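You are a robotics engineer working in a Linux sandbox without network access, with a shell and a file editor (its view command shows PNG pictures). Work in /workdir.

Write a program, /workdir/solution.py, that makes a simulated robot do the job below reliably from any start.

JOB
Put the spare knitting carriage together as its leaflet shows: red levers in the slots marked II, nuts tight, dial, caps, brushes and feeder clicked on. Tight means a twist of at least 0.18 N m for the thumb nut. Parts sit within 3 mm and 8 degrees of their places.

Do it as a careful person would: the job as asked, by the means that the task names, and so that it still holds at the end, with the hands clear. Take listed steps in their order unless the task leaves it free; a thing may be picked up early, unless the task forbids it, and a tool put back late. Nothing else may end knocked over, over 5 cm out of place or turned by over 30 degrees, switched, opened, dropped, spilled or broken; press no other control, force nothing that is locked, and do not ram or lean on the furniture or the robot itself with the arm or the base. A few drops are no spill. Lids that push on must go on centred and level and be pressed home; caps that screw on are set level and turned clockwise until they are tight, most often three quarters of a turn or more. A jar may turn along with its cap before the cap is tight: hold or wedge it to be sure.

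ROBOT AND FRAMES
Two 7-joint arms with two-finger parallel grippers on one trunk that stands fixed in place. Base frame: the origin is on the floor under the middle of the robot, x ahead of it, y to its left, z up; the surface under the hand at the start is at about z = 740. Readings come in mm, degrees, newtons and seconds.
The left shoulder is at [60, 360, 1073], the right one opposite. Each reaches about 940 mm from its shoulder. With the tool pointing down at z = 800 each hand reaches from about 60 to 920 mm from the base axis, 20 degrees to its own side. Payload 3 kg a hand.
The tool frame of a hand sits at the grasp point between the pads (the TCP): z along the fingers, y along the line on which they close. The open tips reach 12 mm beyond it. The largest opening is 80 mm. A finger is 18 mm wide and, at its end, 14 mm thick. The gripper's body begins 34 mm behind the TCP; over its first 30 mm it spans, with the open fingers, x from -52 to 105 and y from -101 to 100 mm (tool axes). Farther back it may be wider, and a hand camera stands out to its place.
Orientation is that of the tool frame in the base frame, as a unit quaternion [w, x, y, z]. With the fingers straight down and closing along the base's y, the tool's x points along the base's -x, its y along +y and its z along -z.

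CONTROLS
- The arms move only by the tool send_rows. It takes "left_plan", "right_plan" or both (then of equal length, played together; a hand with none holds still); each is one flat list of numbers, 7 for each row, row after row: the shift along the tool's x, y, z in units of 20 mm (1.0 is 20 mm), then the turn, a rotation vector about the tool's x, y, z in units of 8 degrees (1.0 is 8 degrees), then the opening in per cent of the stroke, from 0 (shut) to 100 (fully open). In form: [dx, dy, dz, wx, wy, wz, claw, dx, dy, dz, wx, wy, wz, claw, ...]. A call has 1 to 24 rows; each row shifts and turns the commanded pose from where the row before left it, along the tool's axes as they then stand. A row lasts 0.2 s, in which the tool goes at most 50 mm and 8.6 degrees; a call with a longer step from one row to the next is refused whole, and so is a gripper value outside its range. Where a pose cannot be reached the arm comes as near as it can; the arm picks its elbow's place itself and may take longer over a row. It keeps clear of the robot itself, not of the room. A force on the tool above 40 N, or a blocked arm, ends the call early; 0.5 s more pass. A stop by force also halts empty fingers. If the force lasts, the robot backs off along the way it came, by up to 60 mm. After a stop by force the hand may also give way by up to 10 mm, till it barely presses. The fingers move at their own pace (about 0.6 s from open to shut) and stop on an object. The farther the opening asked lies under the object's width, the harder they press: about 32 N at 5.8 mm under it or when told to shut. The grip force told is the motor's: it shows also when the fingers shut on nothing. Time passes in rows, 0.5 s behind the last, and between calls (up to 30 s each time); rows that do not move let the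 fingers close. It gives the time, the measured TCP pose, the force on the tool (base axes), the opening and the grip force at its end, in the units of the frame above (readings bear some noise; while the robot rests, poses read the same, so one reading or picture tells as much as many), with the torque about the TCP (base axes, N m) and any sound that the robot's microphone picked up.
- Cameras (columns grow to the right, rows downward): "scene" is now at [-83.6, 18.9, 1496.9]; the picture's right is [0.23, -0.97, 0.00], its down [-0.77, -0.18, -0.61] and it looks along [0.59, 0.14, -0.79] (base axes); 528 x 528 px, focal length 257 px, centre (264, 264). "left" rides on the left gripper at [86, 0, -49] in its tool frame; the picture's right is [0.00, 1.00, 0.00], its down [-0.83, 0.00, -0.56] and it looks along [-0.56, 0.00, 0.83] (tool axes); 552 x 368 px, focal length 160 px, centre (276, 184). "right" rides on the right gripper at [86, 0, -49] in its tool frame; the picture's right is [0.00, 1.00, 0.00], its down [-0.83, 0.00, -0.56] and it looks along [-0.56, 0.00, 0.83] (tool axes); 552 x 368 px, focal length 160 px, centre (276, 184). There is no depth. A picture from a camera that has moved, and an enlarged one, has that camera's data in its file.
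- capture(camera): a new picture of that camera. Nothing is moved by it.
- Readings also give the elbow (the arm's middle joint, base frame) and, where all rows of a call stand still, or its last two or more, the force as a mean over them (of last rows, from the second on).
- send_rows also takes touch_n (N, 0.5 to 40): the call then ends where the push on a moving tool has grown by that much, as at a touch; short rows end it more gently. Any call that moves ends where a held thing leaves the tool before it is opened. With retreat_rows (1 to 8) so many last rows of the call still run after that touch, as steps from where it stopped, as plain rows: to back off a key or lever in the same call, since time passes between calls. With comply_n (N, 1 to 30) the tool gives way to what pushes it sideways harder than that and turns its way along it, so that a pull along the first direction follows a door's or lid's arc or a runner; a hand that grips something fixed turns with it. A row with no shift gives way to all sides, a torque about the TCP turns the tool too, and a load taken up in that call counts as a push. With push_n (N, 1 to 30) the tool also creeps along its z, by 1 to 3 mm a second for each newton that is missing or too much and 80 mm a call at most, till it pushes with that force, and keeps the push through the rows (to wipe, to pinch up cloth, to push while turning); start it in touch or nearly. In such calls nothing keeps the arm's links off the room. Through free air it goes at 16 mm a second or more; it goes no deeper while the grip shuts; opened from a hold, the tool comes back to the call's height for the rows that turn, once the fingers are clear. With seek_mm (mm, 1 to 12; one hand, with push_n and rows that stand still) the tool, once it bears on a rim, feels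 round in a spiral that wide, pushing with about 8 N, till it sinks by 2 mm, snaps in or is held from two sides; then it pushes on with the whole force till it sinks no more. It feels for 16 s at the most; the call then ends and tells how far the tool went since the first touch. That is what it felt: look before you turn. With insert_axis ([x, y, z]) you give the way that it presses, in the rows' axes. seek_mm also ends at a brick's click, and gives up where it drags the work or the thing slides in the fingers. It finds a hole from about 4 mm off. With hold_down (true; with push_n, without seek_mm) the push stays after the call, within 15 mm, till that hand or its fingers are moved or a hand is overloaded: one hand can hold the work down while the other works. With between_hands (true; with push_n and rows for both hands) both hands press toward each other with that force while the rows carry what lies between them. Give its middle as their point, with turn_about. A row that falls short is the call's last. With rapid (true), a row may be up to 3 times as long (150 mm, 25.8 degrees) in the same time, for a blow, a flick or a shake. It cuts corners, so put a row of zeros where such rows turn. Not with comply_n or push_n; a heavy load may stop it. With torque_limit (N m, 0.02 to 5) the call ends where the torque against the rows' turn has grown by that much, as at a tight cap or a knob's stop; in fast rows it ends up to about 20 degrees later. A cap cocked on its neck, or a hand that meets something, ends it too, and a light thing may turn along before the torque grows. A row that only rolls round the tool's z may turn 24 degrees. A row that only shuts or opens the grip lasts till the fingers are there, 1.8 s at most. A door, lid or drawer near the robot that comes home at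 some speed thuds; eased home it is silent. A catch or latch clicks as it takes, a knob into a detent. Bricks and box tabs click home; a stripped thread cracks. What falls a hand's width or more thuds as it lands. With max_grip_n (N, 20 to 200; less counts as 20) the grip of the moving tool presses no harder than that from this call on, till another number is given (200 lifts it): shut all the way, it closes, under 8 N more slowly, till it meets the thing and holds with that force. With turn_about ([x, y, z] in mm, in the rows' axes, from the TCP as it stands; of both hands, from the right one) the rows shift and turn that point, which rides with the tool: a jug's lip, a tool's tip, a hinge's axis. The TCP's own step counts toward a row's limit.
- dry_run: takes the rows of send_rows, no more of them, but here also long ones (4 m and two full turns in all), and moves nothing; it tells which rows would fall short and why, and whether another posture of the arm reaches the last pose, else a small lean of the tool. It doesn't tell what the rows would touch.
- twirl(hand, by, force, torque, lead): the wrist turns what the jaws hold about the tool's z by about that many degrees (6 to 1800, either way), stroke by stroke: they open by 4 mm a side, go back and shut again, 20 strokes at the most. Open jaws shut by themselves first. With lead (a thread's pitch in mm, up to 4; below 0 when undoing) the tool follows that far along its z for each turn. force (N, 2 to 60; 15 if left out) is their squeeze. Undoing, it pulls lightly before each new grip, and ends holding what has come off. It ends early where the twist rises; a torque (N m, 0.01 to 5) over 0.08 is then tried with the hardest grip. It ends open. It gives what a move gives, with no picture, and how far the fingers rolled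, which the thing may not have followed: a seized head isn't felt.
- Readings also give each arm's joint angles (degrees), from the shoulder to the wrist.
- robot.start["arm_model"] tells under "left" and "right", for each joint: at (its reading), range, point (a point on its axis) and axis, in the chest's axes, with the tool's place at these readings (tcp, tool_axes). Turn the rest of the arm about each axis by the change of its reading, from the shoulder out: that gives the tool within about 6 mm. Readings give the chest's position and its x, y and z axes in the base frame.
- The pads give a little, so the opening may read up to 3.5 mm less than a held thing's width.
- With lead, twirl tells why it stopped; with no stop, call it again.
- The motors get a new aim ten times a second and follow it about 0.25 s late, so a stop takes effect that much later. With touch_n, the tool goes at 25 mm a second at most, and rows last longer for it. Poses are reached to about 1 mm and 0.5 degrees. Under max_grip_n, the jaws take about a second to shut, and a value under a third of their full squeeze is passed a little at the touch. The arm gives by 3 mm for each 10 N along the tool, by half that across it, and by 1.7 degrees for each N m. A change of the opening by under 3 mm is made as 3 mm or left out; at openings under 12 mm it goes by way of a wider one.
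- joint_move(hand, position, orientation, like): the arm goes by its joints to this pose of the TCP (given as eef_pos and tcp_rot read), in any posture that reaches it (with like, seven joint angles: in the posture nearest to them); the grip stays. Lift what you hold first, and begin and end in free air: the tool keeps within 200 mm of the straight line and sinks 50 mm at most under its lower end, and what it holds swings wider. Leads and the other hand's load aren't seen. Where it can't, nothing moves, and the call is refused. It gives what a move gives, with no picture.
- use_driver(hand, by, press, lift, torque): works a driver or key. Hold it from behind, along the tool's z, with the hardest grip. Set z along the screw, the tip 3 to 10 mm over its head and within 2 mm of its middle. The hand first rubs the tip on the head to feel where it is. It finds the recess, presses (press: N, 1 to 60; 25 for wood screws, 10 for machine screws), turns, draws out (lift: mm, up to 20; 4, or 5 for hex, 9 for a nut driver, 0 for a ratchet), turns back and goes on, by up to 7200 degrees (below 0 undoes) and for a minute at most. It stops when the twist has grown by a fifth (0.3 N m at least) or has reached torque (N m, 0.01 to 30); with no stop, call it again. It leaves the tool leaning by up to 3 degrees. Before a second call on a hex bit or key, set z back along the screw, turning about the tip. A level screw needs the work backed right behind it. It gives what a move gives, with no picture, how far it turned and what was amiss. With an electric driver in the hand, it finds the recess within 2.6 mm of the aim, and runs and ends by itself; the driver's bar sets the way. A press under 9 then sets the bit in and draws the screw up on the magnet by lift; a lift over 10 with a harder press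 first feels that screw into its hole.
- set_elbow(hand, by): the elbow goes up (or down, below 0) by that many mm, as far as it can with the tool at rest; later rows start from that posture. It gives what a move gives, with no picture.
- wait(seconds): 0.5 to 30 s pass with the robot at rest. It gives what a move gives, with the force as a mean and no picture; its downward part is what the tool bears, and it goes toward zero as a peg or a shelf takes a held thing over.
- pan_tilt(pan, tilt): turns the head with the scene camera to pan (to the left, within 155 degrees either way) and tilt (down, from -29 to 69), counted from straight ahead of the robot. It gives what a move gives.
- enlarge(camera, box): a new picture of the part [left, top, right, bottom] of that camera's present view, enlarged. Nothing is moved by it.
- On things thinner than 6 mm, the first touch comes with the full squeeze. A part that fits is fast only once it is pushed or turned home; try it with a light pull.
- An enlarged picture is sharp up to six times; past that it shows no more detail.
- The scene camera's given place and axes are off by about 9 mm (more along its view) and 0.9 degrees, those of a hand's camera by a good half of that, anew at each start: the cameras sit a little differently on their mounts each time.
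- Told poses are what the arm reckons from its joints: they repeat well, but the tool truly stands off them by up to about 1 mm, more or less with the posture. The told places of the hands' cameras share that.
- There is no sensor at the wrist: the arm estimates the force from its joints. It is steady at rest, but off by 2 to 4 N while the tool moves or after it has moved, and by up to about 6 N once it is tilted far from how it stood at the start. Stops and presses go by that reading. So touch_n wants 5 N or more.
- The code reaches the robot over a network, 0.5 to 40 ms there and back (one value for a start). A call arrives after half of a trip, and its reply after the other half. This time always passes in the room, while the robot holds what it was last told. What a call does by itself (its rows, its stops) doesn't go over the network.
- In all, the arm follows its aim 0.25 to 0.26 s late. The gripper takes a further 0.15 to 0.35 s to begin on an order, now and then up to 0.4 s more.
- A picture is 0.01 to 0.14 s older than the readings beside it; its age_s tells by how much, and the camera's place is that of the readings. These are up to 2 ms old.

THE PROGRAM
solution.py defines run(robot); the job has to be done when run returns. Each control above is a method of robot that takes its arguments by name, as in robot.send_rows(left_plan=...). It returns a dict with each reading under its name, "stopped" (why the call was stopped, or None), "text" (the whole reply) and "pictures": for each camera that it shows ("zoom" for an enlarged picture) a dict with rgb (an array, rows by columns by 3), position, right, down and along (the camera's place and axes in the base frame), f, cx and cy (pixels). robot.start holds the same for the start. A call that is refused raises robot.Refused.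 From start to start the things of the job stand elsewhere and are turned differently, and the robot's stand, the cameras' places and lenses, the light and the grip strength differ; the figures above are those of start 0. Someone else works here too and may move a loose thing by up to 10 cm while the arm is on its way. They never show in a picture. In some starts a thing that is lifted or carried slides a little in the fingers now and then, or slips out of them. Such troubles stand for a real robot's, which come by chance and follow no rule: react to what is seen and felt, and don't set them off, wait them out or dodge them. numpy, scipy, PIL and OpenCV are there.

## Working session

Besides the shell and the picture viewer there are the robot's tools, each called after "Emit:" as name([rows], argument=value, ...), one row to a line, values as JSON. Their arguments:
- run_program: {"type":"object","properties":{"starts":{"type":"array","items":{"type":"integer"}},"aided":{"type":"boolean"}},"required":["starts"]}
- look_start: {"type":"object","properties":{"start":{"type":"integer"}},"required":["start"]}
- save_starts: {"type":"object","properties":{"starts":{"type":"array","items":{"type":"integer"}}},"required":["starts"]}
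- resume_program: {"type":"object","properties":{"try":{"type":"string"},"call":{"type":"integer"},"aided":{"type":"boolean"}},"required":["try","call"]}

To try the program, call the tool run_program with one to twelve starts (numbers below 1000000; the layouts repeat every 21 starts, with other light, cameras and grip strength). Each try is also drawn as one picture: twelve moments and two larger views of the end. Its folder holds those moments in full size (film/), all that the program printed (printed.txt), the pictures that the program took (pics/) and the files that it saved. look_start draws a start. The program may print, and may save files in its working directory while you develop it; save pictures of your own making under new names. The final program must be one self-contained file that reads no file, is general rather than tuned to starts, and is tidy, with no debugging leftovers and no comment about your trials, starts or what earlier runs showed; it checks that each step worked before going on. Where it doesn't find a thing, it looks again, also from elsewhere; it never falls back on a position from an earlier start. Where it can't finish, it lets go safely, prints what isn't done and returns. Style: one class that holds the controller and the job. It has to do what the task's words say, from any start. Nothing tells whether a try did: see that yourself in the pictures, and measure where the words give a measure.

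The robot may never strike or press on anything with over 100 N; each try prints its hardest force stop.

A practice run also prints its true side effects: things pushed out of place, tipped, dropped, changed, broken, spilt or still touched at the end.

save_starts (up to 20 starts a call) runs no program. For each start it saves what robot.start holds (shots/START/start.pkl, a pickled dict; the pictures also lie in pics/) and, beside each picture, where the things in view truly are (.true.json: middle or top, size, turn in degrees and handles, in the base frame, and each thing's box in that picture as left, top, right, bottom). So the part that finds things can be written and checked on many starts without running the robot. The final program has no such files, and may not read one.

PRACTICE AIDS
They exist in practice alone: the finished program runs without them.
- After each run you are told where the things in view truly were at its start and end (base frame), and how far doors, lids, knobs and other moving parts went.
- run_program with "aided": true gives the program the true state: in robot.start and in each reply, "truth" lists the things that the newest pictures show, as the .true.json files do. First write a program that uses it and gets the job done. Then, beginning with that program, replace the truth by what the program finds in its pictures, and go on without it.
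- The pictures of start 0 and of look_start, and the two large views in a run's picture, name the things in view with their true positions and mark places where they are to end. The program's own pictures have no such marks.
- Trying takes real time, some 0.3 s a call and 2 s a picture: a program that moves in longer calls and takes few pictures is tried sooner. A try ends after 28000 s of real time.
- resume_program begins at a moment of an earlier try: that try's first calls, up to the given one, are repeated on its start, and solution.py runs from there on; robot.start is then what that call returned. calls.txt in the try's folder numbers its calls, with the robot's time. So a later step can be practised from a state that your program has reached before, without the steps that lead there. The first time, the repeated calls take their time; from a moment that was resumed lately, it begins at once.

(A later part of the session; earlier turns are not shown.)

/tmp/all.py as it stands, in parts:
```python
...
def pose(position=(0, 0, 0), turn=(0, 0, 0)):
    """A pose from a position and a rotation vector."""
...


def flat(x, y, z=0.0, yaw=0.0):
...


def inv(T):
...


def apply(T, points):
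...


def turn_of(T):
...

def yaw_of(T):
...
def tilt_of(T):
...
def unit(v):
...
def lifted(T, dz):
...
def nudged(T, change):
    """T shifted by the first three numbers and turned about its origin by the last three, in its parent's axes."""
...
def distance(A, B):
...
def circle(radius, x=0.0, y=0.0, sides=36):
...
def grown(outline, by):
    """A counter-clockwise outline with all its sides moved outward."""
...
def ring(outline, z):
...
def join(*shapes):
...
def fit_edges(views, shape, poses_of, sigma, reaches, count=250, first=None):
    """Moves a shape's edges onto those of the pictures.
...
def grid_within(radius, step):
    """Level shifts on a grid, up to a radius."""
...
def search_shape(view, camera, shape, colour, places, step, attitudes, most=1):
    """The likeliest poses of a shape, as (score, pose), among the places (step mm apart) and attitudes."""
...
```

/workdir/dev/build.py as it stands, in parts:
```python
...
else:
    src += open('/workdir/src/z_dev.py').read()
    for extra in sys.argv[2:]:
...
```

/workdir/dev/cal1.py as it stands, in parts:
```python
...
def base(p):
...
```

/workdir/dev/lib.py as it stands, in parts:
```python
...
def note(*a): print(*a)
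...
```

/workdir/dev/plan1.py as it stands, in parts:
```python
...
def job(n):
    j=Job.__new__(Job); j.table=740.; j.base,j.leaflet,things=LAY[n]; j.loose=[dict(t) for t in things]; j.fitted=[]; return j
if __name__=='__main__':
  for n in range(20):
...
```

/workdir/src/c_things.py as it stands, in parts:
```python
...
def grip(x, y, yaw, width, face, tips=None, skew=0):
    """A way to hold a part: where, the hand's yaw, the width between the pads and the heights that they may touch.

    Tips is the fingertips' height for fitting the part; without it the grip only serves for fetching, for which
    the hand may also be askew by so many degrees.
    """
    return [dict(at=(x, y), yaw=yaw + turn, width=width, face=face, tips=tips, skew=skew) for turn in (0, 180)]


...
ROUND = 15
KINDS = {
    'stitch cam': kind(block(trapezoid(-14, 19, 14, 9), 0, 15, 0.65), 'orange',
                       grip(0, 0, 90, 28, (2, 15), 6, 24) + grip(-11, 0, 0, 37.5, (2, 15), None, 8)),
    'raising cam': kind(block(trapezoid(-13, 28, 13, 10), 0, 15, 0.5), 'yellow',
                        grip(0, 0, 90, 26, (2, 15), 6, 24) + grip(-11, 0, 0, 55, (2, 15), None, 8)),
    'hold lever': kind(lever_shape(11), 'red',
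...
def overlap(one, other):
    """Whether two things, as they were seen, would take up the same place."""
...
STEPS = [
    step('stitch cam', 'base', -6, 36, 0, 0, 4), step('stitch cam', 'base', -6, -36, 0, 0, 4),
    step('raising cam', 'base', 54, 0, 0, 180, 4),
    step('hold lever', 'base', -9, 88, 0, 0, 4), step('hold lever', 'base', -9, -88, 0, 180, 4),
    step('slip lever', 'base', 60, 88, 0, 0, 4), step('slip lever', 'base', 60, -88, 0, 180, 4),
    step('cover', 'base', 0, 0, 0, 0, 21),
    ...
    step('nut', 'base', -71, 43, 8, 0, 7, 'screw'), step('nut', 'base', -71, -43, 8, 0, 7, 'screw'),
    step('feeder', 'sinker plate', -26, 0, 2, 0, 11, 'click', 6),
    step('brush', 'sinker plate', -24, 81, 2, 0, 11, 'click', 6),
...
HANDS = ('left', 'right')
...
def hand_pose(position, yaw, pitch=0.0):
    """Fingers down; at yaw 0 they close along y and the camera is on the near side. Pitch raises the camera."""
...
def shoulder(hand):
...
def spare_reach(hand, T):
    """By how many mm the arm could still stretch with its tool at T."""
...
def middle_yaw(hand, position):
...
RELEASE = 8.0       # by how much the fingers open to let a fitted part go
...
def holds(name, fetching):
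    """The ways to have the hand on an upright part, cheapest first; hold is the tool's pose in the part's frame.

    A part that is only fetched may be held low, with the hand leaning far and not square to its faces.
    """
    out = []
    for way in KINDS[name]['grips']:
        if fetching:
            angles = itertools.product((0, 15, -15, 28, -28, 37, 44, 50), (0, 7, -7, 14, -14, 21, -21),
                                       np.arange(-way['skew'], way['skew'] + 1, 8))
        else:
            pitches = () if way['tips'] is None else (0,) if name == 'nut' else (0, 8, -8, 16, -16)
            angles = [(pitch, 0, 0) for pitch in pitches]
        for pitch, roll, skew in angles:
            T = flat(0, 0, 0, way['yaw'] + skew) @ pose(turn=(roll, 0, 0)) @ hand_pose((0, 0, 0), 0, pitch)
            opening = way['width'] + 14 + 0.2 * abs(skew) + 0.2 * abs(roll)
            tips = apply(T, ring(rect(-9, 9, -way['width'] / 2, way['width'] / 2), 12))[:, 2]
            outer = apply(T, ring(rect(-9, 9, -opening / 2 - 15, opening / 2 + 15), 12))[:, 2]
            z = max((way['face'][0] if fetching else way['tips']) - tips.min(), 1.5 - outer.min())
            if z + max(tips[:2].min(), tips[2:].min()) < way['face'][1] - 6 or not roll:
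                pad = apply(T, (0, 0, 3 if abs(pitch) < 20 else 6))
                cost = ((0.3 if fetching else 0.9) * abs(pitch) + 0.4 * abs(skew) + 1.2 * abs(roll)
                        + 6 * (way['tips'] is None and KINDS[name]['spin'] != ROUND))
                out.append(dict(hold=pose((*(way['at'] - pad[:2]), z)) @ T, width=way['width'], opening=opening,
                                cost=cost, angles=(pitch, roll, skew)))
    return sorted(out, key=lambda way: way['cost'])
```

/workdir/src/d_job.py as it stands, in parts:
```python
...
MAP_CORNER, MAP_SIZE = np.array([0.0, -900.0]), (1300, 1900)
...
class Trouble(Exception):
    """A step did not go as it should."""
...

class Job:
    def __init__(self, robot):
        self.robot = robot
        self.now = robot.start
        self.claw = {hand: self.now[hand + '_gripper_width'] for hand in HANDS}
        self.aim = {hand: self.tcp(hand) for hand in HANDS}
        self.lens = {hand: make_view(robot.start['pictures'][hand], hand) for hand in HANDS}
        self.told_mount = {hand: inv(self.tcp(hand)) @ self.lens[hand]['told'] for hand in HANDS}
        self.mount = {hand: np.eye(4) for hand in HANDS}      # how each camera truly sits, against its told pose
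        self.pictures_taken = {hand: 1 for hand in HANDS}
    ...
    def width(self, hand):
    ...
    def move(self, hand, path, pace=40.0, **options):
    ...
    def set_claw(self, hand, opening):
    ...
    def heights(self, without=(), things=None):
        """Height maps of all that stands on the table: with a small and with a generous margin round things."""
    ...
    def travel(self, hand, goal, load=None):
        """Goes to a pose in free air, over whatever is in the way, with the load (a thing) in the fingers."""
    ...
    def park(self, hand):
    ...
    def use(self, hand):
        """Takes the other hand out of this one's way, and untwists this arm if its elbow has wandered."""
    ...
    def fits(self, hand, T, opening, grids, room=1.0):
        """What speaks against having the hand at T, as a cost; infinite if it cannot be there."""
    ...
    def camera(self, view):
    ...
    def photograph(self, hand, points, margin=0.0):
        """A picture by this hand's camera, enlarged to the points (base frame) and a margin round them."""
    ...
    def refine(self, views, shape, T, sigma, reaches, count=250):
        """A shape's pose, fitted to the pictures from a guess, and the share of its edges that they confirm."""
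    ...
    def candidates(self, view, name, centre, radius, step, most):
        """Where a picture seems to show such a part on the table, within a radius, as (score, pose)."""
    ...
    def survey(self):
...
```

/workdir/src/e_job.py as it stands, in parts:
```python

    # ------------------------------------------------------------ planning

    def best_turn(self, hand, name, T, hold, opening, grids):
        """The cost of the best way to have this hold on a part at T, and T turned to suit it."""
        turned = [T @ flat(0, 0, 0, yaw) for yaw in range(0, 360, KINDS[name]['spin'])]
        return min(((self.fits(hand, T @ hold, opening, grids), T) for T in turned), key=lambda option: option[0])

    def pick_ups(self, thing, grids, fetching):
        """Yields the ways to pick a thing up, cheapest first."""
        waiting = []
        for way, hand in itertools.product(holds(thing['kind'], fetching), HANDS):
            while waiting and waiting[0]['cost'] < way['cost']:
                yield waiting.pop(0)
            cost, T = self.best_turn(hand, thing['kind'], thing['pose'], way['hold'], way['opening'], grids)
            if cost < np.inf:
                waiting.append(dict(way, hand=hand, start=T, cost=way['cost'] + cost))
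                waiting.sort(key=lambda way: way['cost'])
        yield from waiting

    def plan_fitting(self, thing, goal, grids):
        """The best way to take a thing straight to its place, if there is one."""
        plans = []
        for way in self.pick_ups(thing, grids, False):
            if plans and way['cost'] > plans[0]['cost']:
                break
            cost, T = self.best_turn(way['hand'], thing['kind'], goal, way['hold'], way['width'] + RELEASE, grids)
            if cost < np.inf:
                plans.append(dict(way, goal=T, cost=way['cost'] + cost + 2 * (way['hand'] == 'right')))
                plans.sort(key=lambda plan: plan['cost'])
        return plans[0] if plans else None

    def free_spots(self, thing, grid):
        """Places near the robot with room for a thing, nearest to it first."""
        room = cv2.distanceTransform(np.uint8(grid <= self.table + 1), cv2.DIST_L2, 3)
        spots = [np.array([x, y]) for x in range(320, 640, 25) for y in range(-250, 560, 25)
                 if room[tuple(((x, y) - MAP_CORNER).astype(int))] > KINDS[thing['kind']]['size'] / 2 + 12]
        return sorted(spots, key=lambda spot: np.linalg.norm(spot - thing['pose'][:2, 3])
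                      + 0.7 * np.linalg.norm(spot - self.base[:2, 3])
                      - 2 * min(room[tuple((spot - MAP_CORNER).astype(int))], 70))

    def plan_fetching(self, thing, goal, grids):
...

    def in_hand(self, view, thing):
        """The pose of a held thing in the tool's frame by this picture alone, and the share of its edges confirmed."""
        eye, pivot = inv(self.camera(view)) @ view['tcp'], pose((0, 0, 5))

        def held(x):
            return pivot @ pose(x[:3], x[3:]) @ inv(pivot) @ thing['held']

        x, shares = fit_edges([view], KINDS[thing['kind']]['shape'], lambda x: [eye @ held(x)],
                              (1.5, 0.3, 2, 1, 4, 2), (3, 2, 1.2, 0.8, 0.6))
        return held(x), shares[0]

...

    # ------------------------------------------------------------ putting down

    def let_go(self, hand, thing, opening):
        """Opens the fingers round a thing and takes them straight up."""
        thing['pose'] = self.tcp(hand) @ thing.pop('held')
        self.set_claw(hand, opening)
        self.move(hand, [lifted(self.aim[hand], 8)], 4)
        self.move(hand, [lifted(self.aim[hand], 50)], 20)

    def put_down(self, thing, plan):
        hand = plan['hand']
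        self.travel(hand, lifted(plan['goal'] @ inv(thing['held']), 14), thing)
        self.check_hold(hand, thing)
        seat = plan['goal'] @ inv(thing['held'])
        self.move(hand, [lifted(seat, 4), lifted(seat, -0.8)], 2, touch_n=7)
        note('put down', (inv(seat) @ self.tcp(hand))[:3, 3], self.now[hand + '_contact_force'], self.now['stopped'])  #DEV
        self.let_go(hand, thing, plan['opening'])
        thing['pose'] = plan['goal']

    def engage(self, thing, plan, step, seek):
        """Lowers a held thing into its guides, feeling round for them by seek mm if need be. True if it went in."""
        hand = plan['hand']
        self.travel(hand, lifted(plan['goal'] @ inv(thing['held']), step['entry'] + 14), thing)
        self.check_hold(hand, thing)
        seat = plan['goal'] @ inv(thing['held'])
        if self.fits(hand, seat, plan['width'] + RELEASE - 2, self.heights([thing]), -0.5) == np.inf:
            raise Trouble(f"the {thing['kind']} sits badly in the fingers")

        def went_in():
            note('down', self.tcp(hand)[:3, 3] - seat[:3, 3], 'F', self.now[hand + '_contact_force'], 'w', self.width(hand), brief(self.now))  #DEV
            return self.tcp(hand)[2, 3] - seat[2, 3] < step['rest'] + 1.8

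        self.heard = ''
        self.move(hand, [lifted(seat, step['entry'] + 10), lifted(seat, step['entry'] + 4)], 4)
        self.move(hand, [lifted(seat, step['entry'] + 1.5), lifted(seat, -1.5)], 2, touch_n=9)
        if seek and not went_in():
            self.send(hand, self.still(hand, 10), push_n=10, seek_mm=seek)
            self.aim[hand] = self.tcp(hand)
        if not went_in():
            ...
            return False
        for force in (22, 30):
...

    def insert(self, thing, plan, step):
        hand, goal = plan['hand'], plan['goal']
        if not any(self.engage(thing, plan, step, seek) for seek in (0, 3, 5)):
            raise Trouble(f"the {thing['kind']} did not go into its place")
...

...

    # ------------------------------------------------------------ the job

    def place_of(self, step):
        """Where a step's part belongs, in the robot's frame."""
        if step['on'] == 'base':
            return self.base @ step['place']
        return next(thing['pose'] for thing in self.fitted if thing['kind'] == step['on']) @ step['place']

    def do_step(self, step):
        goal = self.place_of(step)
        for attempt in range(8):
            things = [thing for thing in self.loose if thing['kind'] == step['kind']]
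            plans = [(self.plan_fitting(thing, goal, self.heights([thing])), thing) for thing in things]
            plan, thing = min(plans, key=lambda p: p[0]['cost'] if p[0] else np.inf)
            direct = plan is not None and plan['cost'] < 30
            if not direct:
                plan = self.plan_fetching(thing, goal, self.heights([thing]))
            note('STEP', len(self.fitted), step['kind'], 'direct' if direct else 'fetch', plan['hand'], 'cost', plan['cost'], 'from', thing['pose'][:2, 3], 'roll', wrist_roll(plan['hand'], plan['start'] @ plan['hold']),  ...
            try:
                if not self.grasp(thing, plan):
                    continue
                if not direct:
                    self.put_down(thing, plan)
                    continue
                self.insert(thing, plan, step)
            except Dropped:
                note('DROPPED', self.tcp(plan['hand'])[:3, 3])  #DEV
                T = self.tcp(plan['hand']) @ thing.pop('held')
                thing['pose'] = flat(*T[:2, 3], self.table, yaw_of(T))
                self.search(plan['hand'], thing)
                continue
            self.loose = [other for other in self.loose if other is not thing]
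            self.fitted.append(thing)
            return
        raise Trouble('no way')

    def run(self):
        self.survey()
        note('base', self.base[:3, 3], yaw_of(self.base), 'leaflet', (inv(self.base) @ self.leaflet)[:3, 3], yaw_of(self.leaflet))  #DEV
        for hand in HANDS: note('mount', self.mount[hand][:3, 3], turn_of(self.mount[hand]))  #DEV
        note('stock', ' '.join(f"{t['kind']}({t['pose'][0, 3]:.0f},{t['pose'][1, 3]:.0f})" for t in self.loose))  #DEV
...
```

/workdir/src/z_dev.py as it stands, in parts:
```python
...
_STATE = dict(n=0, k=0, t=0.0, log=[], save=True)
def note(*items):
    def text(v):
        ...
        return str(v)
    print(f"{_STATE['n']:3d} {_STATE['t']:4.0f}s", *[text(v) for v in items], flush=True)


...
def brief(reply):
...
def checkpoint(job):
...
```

View /tmp/m.png

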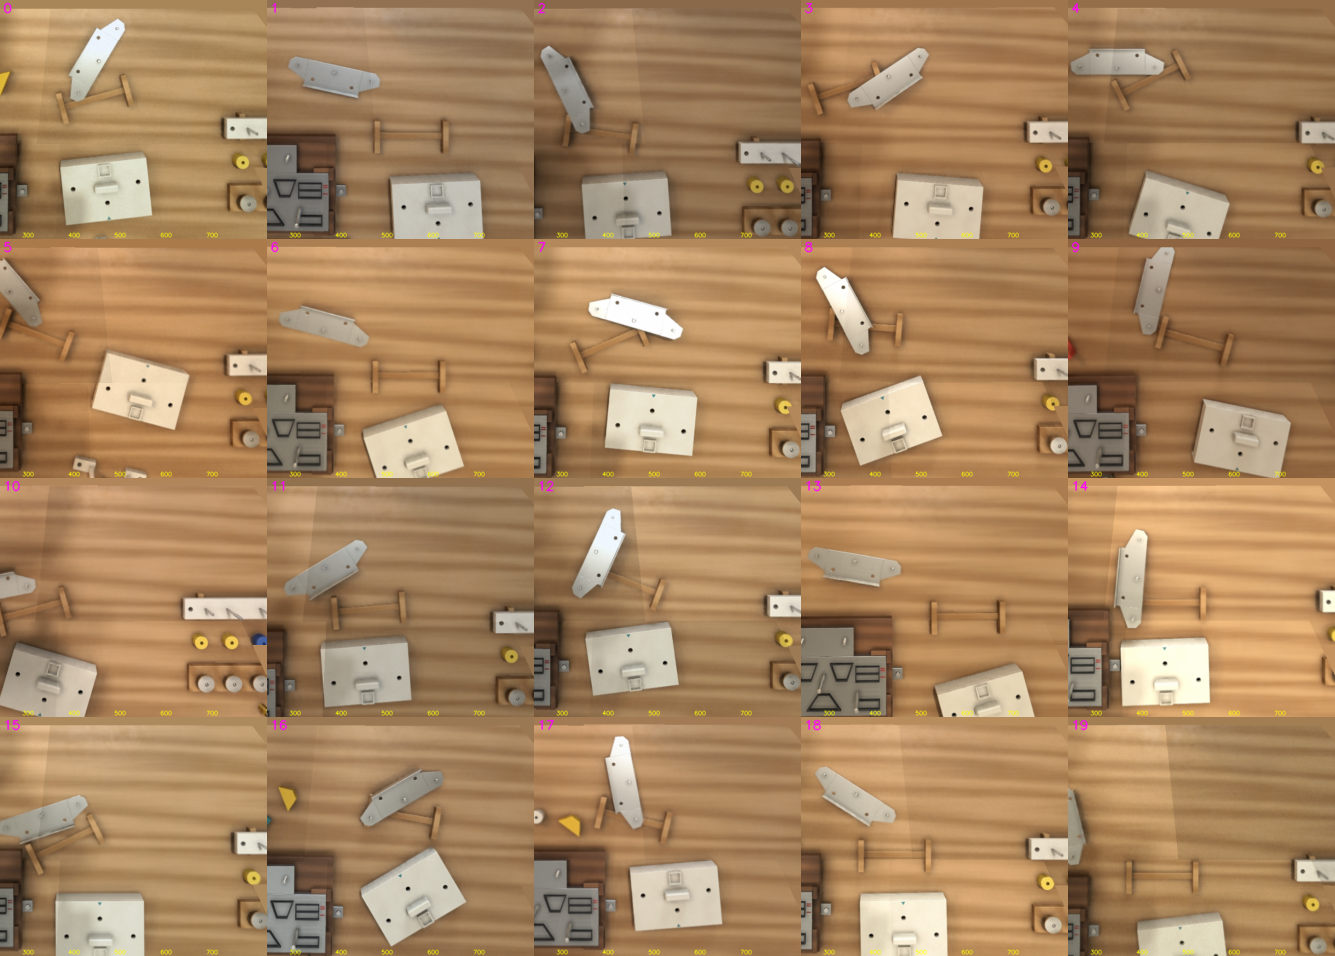

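```bash
cd /workdir && python3 - <<'E'
p='src/e_job.py'; s=open(p).read()
engage=s[s.index("    def engage("):s.index("    # ------------------------------------------------------------ the job")]
inhand=s[s.index("    def in_hand("):s.index("    # ------------------------------------------------------------ putting down")]
new='''
    # ------------------------------------------------------------ planning

    def best_turn(self, hand, name, T, hold, opening, grids):
        """The cost of the best way to have this hold on a part at T, and T turned to suit it."""
        turned = [T @ flat(0, 0, 0, yaw) for yaw in range(0, 360, KINDS[name]['spin'])]
        return min(((self.fits(hand, T @ hold, opening, grids), T) for T in turned), key=lambda option: option[0])

    def pick_ups(self, thing, grids, fetching):
        """Yields the ways to pick a thing up, cheapest first. Ways like those that have failed on it cost more."""
        waiting = []
        for way, hand in itertools.product(holds(thing['kind'], fetching), HANDS):
            while waiting and waiting[0]['cost'] < way['cost']:
                yield waiting.pop(0)
            cost, T = self.best_turn(hand, thing['kind'], thing['pose'], way['hold'], way['opening'], grids)
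            if cost < np.inf:
                cost += sum(max(0, 30 - np.linalg.norm(turn_of(inv(failed) @ T @ way['hold'])))
                            for failed in thing.get('failed', ()))
                waiting.append(dict(way, thing=thing, hand=hand, start=T, fetching=fetching, cost=way['cost'] + cost))
                waiting.sort(key=lambda way: way['cost'])
        yield from waiting

    def plan_fitting(self, thing, goal, grids):
        """The best way to take a thing straight to its place, if there is one."""
        best = None
        for way in self.pick_ups(thing, grids, False):
            if way['cost'] > cost_of(best):
                break
            cost, T = self.best_turn(way['hand'], thing['kind'], goal, way['hold'], way['width'] + RELEASE, grids)
            cost += way['cost'] + 2 * (way['hand'] == 'right')
            if cost < cost_of(best):
                best = dict(way, goal=T, cost=cost)
        return best

    def free_spots(self, thing, grid):
        """Places near the robot with room for a thing, best first. The rest of the sinker plate is left alone."""
        room = cv2.distanceTransform(np.uint8(grid <= self.table + 1), cv2.DIST_L2, 3)
        size, spots = KINDS[thing['kind']]['size'], []
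        for spot in itertools.product(range(320, 720, 25), range(-330, 760, 25)):
            x, y = spot - self.base[:2, 3]
            free = min(room[tuple((spot - MAP_CORNER).astype(int))], 520 - y,
                       max(-240 - x, x + 90, 70 - y), spot[0] - 270, spot[1] + 400) - size / 2
            way = np.linalg.norm(spot - thing['pose'][:2, 3])
            if free > 8 and way > 40:
                spots.append((way + 0.7 * np.hypot(x, y) - 3 * min(free, 60), spot))
        return [np.array(spot) for _, spot in sorted(spots)]

    def setting_down(self, way, grids, goal=None):
        """The way with a free spot to end at, from which the thing can be fitted at the goal, if one is given."""
        thing = way['thing']
        for spot, turn in itertools.product(self.free_spots(thing, grids[1])[:30], (0, 35, -35, 80, -80)):
            T = flat(0, 0, self.table, yaw_of(way['start']) + turn)
            T[:2, 3] = spot - apply(T, KINDS[thing['kind']]['middle'])[:2]
            if self.fits(way['hand'], T @ way['hold'], way['opening'], grids, 0.5) < 3:
                if goal is None or cost_of(self.plan_fitting(dict(kind=thing['kind'], pose=T), goal, grids)) < 25:
                    return dict(way, goal=T, fetching=True)
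        return None

    def plan_move(self, thing, goal, grids):
        """The best way to fit a thing, or else to bring it to a free spot. Without a goal, only the latter."""
        direct = None if goal is None else self.plan_fitting(thing, goal, grids)
        if cost_of(direct) < 24:
            return direct
        for way in itertools.islice(self.pick_ups(thing, grids, True), 6):
            fetch = self.setting_down(way, grids, goal)
            if fetch:
                return min(direct, dict(fetch, cost=fetch['cost'] + 16), key=cost_of)
        return direct

    def plan_with_neighbours(self, thing, goal, depth=2):
        """The next move toward getting a thing to its goal: its own, or that of a part which is in the way."""
        plan = self.plan_move(thing, goal, self.heights([thing]))
        if cost_of(plan) < 30 or not depth:
            return plan
        alone = self.plan_move(thing, goal, self.heights(self.loose))
        if cost_of(alone) + 15 < cost_of(plan):
            ends = [alone['start']] + [alone['goal']] * (not alone['fetching'])
            for other, T in itertools.product(self.loose, ends):
                if other is not thing and distance(other['pose'], T) < 230 and self.fits(
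                        alone['hand'], T @ alone['hold'], alone['opening'], self.heights(things=[other])) == np.inf:
                    return self.plan_with_neighbours(other, None, depth - 1) or plan
        return plan

    # ------------------------------------------------------------ picking up

    def close_look(self, hand, thing, margin):
        return self.photograph(hand, apply(thing['pose'], KINDS[thing['kind']]['cloud']), margin)

    def sight(self, view, thing, radius):
        """Looks for a thing near where it was, and notes its pose if it is there."""
        part, T = KINDS[thing['kind']], thing['pose']
        turns = (0,) if part['spin'] == ROUND else range(-42, 43, 6) if part['size'] < 100 else range(-8, 9, 2)
        found = search_shape(view, self.camera(view), part['shape'], part['colour'], grid_within(radius, 1.5) + T[:3, 3],
                             1.5, [nudged(T, (*-T[:3, 3], 0, 0, yaw)) for yaw in turns])
        if not found:
            return False
        lean = 3.0 if thing['kind'] == 'sinker plate' else 0.1
        T, share = self.refine([view], part['shape'], found[0][1], (3, 3, 0.4 + lean, lean, lean, 6), (2.5, 1.5, 1, 0.6))
        note('sight', 'score', found[0][0], 'share', share, 'moved', T[:3, 3] - thing['pose'][:3, 3], 'tilt', tilt_of(T))  #DEV
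        if share > 0.45 and found[0][0] > 0.35:
            thing['pose'] = T
        return thing['pose'] is T

    def look_over(self, hand, point, radius, height, turn=0):
        """A picture of the table round a point, from as nearly above it as the hand can get."""
        facing = middle_yaw(hand, point) + (45 if hand == 'left' else -45) + turn
        T = hand_pose((*point[:2], self.table + height), facing) @ pose((-40, 0, 0))
        grids = self.heights()
        for _ in range(40):
            if spare_reach(hand, T) > 15 and self.fits(hand, T, 80, grids, 15) < 8:
                break
            T[:2, 3] += (10 if spare_reach(hand, T) > 400 else -10) * unit((T[:3, 3] - shoulder(hand))[:2])
        self.use(hand)
        self.claw[hand] = 80
        self.travel(hand, T)
        return self.photograph(hand, ring(circle(radius, *point[:2], 8), self.table))

    def search(self, hand, thing):
        """Finds a thing that is not where it was."""
        name, last = thing['kind'], thing['pose'][:3, 3]
        others = [other for other in self.loose if other is not thing]
        for turn in (0, 70, -70):
            view = self.look_over(hand, last, 115 + KINDS[name]['size'] / 2, 190, turn)
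            found = [(score, T) for score, T in self.candidates(view, name, last, 125, 3, 4)
                     if not any(overlap(dict(thing, pose=T), other) for other in others)]
            score, T = max(found, key=lambda f: f[0], default=(0, None))
            note('search', name, [f[0] for f in found], None if T is None else T[:3, 3])  #DEV
            if score > 0.5:
                thing['pose'] = T
                return
        raise SystemExit(f'the {name} was not found')

    def grasp(self, plan):
        """Closes the fingers on a thing and notes how it sits in them. False if the move has to be planned anew."""
        thing, hand = plan['thing'], plan['hand']
        thing['pose'] = plan['start']
        self.use(hand)
        self.claw[hand] = plan['opening']
        self.travel(hand, lifted(thing['pose'] @ plan['hold'], 55))
        above = self.close_look(hand, thing, 16)
        if not self.sight(above, thing, 14):
            self.search(hand, thing)
            return False
        at = thing['pose'] @ plan['hold']
        if self.fits(hand, at, plan['opening'], self.heights([thing]), 0.3) == np.inf:
            return False
        thing.setdefault('failed', []).append(at)
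        self.move(hand, [lifted(at, 32)], 15)
        if self.move(hand, [lifted(at, 24), lifted(at, 3)], 5, touch_n=9) or self.move(hand, [at], 2, touch_n=9):
            raise Trouble(f"the fingers met something beside the {thing['kind']}")
        self.set_claw(hand, 0)
        note('closed', self.width(hand), 'of', plan['width'], 'at', self.tcp(hand)[:3, 3] - at[:3, 3], 'F', self.now[hand + '_contact_force'], self.now[hand + '_grip_force'])  #DEV
        if not -min(4.5, plan['width'] / 2) < self.width(hand) - plan['width'] < (8 if plan['fetching'] else 3):
            raise Trouble(f"the fingers did not close well on the {thing['kind']}")
        thing['failed'] = []
        thing['held'] = inv(self.tcp(hand)) @ thing['pose']
        if not plan['fetching']:
            self.measure_hold(plan, above)
        return True

    def measure_hold(self, plan, above):
        """Works out how a thing sits in the fingers, from pictures of it before and after they closed."""
        thing = plan['thing']
        view = self.close_look(plan['hand'], thing, 5)
        tcp, before, pivot = view['tcp'], thing['pose'], pose((0, 0, 5))
        expected = inv(tcp) @ before
        expected = pose((0, -(expected @ plan['hold'])[1, 3], 0)) @ expected

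        def held(x):
            return inv(tcp) @ pose(x[:3]) @ tcp @ pivot @ pose(x[3:6], x[6:9]) @ inv(pivot) @ expected

        def poses_of(x):
            return [inv(self.camera(above)) @ pose(x[:3]) @ before, inv(self.camera(view)) @ tcp @ held(x)]

        x, shares = fit_edges([above, view], KINDS[thing['kind']]['shape'], poses_of,
                              (1, 1, 1, 0.5, 0.5, 0.2, 1, 1, 3), (2, 1.2, 0.8, 0.6))
        thing['held'] = held(x)
        thing['first'] = self.in_hand(view, thing)[0]
        note('held', shares, 'vs plan', (thing['held'] @ plan['hold'])[:3, 3], turn_of(thing['held'] @ plan['hold']))  #DEV

'''+inhand+'''    # ------------------------------------------------------------ putting down

    def let_go(self, hand, thing, opening):
        """Opens the fingers round a thing and takes them straight up."""
        thing['pose'] = self.tcp(hand) @ thing.pop('held')
        self.set_claw(hand, opening)
        self.move(hand, [lifted(self.aim[hand], 8)], 4)
        self.move(hand, [lifted(self.aim[hand], 50)], 20)

    def put_down(self, plan):
        """Sets a held thing on the table. A hand that leans sideways has tipped it, and takes half of that back."""
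        thing, hand = plan['thing'], plan['hand']
        seat = plan['goal'] @ inv(thing['held'])
        lean = np.degrees(np.arcsin(seat[2, 1])) * unit(np.cross(seat[:3, 1], (0, 0, 1)))
        seat = nudged(seat, (0, 0, 0, *-lean / 2))
        self.travel(hand, lifted(seat, 20), thing)
        self.move(hand, [lifted(seat, 12), lifted(seat, -0.8)], 2, touch_n=7)
        note('put down', self.tcp(hand)[:3, 3] - seat[:3, 3], self.now[hand + '_contact_force'], self.width(hand), brief(self.now))  #DEV
        self.let_go(hand, thing, max(plan['opening'], self.width(hand) + 8))
        thing['pose'] = plan['goal']

'''+engage.replace("def engage(self, thing, plan, step, seek)","def engage(self, plan, step, seek)").replace("        hand = plan['hand']\n","        thing, hand = plan['thing'], plan['hand']\n").replace("def insert(self, thing, plan, step):\n        hand, goal = plan['hand'], plan['goal']","def insert(self, plan, step):\n        thing, hand, goal = plan['thing'], plan['hand'], plan['goal']").replace("self.engage(thing, plan,","self.engage(plan,")+'''    # ------------------------------------------------------------ the job

    def place_of(self, step):
        """Where a step's part belongs, in the robot's frame."""
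        carrier = next((thing['pose'] for thing in self.fitted if thing['kind'] == step['on']), None)
        if carrier is None:
            carrier = next((self.place_of(other) for other in STEPS if other['kind'] == step['on']), self.base)
        return carrier @ step['place']

    def carry_out(self, plan, step=None):
        """Makes one planned move and clears up after it if it fails. True if it has fitted the step's part."""
        thing, hand = plan['thing'], plan['hand']
        note('MOVE', len(self.fitted), thing['kind'], 'fetch' if plan['fetching'] else 'fit', hand, 'cost', plan['cost'], np.array(plan['angles']), 'from', thing['pose'][:2, 3], 'to', plan['goal'][:2, 3])  #DEV
        try:
            if not self.grasp(plan):
                return False
            if plan['fetching']:
                self.put_down(plan)
                return False
            self.insert(plan, step)
            return True
        except Dropped:
            note('DROPPED', self.tcp(hand)[:3, 3])  #DEV
            T = self.tcp(hand) @ thing.pop('held')
            thing['pose'] = flat(*T[:2, 3], self.table, yaw_of(T))
            self.search(hand, thing)
        except Trouble as trouble:
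            note('TROUBLE', trouble)  #DEV
            if 'held' in thing:
                self.put_down(self.setting_down(dict(plan, hold=inv(thing['held'])), self.heights([thing])))
            else:
                self.set_claw(hand, plan['opening'])
                self.move(hand, [lifted(self.tcp(hand), 50)], 10)
        return False

    def clear_the_rear(self):
        """Fetches the parts that would be hard to get at once the carriage has grown."""
        built = [dict(kind=step['kind'], pose=self.place_of(step)) for step in STEPS]
        for thing in list(self.loose):
            turn = max(k for k, step in enumerate(STEPS) if step['kind'] == thing['kind'])
            for _ in range(3):
                if distance(thing['pose'], self.base) > 260:
                    break
                now, later = (cost_of(next(self.pick_ups(thing, self.heights(things=things), True), None))
                              for things in ([], built[:turn]))
                plan = self.plan_with_neighbours(thing, None) if later > now + 12 else None
                if not plan:
                    break
                self.carry_out(plan)

    def do_step(self, step):
        for attempt in range(10):
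            plans = [self.plan_with_neighbours(thing, self.place_of(step))
                     for thing in self.loose if thing['kind'] == step['kind']]
            plan = min(plans, key=cost_of, default=None)
            if not plan:
                raise Trouble(f"the {step['kind']} is out of reach")
            if self.carry_out(plan, step):
                self.loose = [other for other in self.loose if other is not plan['thing']]
                self.fitted.append(plan['thing'])
                return
        raise Trouble(f"the {step['kind']} would not go on")

    def run(self):
        self.survey()
        note('base', self.base[:3, 3], yaw_of(self.base), 'leaflet', (inv(self.base) @ self.leaflet)[:3, 3], yaw_of(self.leaflet))  #DEV
        note('stock', len(self.loose), ' '.join(f"{t['kind']}({t['pose'][0, 3]:.0f},{t['pose'][1, 3]:.0f})" for t in self.loose))  #DEV
        checkpoint(self)  #DEV
        self.assemble()

    def assemble(self):
        if not self.fitted:
            self.clear_the_rear()
        for step in STEPS[len(self.fitted):]:
            checkpoint(self)  #DEV
            self.do_step(step)
        for hand in HANDS:
            self.park(hand)
        note('ALL DONE')  #DEV


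def run(robot):
    Job(robot).run()
'''
open(p,'w').write(new)
p='src/d_job.py'; s=open(p).read()
s=s.replace('''class Job:
''','''def cost_of(plan):
    return plan['cost'] if plan else np.inf


class Job:
''',1)
open(p,'w').write(s)
p='src/c_things.py'; s=open(p).read()
s=s.replace("0, 11, 'click', 6)","0, 11, 'click', 7.5)")
s=s.replace('''            opening = way['width'] + 14 + 0.2 * abs(skew) + 0.2 * abs(roll)
''','''            opening = way['width'] + 14 + 0.2 * abs(skew) + 0.2 * abs(roll)
''')
s=s.replace('''                out.append(dict(hold=pose((*(way['at'] - pad[:2]), z)) @ T, width=way['width'], opening=opening,
                                cost=cost, angles=(pitch, roll, skew)))
''','''                hold = pose((*(way['at'] - pad[:2]), z)) @ T
                out.append(dict(hold=hold, width=way['width'], opening=opening, cost=cost, angles=(pitch, roll, skew)))
                if fetching and not roll and abs(pitch) < 20 and abs(skew) < 10:
                    high = max(0, way['face'][1] - way['face'][0] - 5)
                    out += [dict(out[-1], hold=lifted(hold, up) @ pose((aside, 0, 0)), opening=opening - 7,
                                 cost=cost + 10 + abs(aside)) for up in (0, high) for aside in (0, 5, -5)]
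''')
open(p,'w').write(s)
E
cat > dev/plan2.py <<'E'
from plan1 import *
def sim(n):
    j=job(n); msg=[]; t0=time.time()
    def carry_out(plan,step=None):
        t=plan['thing']
        if plan['fetching'] or plan['cost']>12: msg.append(f"{len(j.fitted)}:{'F' if plan['fetching'] else 'D'} {t['kind']} {plan['hand'][0]}{plan['cost']:.0f}"+(str(tuple(map(int,plan['angles']))).replace(' ','') if any(plan['angles']) else ''))
        t['pose']=plan['goal']; return not plan['fetching']
    j.carry_out=carry_out; j.park=lambda h:0
    try: j.assemble()
    except Trouble as e: msg.append('FAIL '+str(e))
    return f"{n} ({time.time()-t0:.0f}s) "+', '.join(msg)
import lib; lib.checkpoint=lambda j:0; lib.note=lambda *a:0
if __name__=='__main__':
    from multiprocessing import Pool
    for r in Pool(2).imap(sim,[int(a) for a in sys.argv[1:]] or range(20)): print(r,flush=True)
E
cd dev; time OMP_NUM_THREADS=1 python3 plan2.py
```

```text
0 (5s) 19:F brush r47(-28,-14,0)
1 (6s) 6:F slip lever r52(-28,0,-32), 8:F tripper r23, 11:D handle l16(-16,0,0), 19:D brush r14(-8,0,0)
2 (4s) 3:F hold lever l30(28,0,8), 4:F hold lever r34(37,0,8), 8:D tripper r23(-16,0,0), 11:F handle l41(-28,0,24), 13:F cap l28
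3 (3s) 8:D tripper r22(16,0,0), 10:F dial r29(-28,0,0), 11:F handle l30(-15,0,-24)
4 (3s) 0:F nut l25, 3:F hold lever r21(-15,0,0), 4:F hold lever l28, 5:F slip lever r16, 10:F dial r38(-28,-7,0), 11:F handle l34(15,7,0)
5 (3s) 0:F nut l17, 1:F stitch cam l31(0,7,0), 2:D raising cam l14, 16:F nut r21(-15,0,0)
6 (3s) 8:D tripper l23(16,0,0), 11:F handle l36(0,14,0), 17:F feeder r41(44,0,0)
7 (2s) 1:F stitch cam r38(-28,-7,0), 2:D raising cam l14, 6:F slip lever r25(-28,0,0), 8:D tripper r19(8,0,0), 11:F handle l31(0,7,0)
8 (2s) 2:D raising cam l12, 3:F hold lever r16, 11:F handle l29(0,7,0)
9 (4s) 1:D stitch cam l16(-8,0,0), 6:F slip lever r38(28,0,24), 11:F handle l38(-28,0,-24)
10 (3s) 4:D hold lever r24(-16,0,0), 5:D slip lever r17(-8,0,0), 6:F slip lever r73(-28,-21,-32), 19:D brush r23(-16,0,0)
11 (3s) 2:F raising cam l44(-15,0,0), 2:D raising cam l13, 8:F tripper r17, 8:D tripper l20(16,0,0), 16:F nut r24(-28,0,0), 18:D brush r19(-16,0,0), 19:D brush r23(-16,0,0)
12 (2s) 0:F brush l17, 2:D raising cam l13, 9:F ring r36(44,0,0)
13 (3s) 1:D stitch cam l15(8,0,0), 2:D raising cam l22, 4:F hold lever r25(-28,0,0), 9:F ring r20, 10:F dial r25(-28,0,0), 11:F handle l44(0,21,0), 13:D cap l21(16,0,0)
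14 (4s) 2:D raising cam l12, 8:F tripper r16, 11:F handle l63(-15,-21,16), 12:F cap r16, 19:D brush r17(-16,0,0)
15 (4s) 3:F hold lever r17, 8:D tripper r17(-8,0,0), 10:F dial r34(37,0,0), 17:F feeder r54(-28,-14,0), 19:D brush r17(-8,0,0)
16 (4s) 4:F hold lever r41(44,0,0), 8:F tripper l27(0,0,-8), 11:F handle l65(-15,-21,24), 13:D cap r17(-16,0,0), 16:F nut r25(-28,0,0), 18:F brush r16, 18:F brush r16
17 (3s) 6:D slip lever r15(-8,0,0), 11:D handle l21(-16,0,0), 12:F cap r25(-28,0,0), 13:F cap r25(-28,0,0), 17:F feeder r26
18 (4s) 0:F nut l17, 0:F stitch cam r27(0,-7,0), 1:F stitch cam r34(-28,0,8), 2:D raising cam l12, 8:D tripper r20(-16,0,0), 11:D handle l20(-16,0,0)
19 (2s) 2:F raising cam r17, 3:F hold lever r16, 8:F tripper r16, 11:F handle l49(-28,7,-24), 16:F nut r28(-28,0,0), 17:D feeder r21(-16,0,0)
real	0m35.693s
user	1m6.063s
sys	0m3.648s
```

```bash
cd /workdir && python3 - <<'E'
p='src/z_dev.py'; s=open(p).read()
s=s.replace("""    print(f"{_STATE['n']:3d} {_STATE['t']:4.0f}s", *[text(v) for v in items], flush=True)""","""    line = ' '.join([f"{_STATE['n']:3d} {_STATE['t']:4.0f}s"] + [text(v) for v in items])
    if _STATE['save']:
        with open('notes.txt', 'a') as f:
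            f.write(line + '\\n')
    if not _STATE['save'] or str(items[0]).split()[0] in ('DROPPED', 'TROUBLE', 'ALL', 'EXCEPTION', 'REFUSED'):
        print(line[:60] + line[60:][-200:], flush=True)""")
open(p,'w').write(s)
p='src/c_things.py'; s=open(p).read()
s=s.replace("+ 0.4 * abs(skew) + 1.2 * abs(roll)\n","+ 0.4 * abs(skew)\n                        + (0.4 if name == 'handle' else 1.2) * abs(roll)\n")
open(p,'w').write(s)
p='src/e_job.py'; s=open(p).read()
s=s.replace("seat = nudged(seat, (0, 0, 0, *-lean / 2))","seat = nudged(seat, (0, 0, 0, *-lean / 2 * (thing['kind'] != 'handle')))")
open(p,'w').write(s)
E
python3 - <<'E'
import sys; sys.path.insert(0,'/workdir/dev')
from lib import *
seat=pose(turn=(14,0,0))@hand_pose((0,0,0),0,-28)
lean=np.degrees(np.arcsin(seat[2,1]))*unit(np.cross(seat[:3,1],(0,0,1))); print(seat[2,1],nudged(seat,(0,0,0,*-lean/2))[2,1])
E
python3 dev/build.py
```

```text
0.2419218955996677 0.12186934340514748
1492 lines
```

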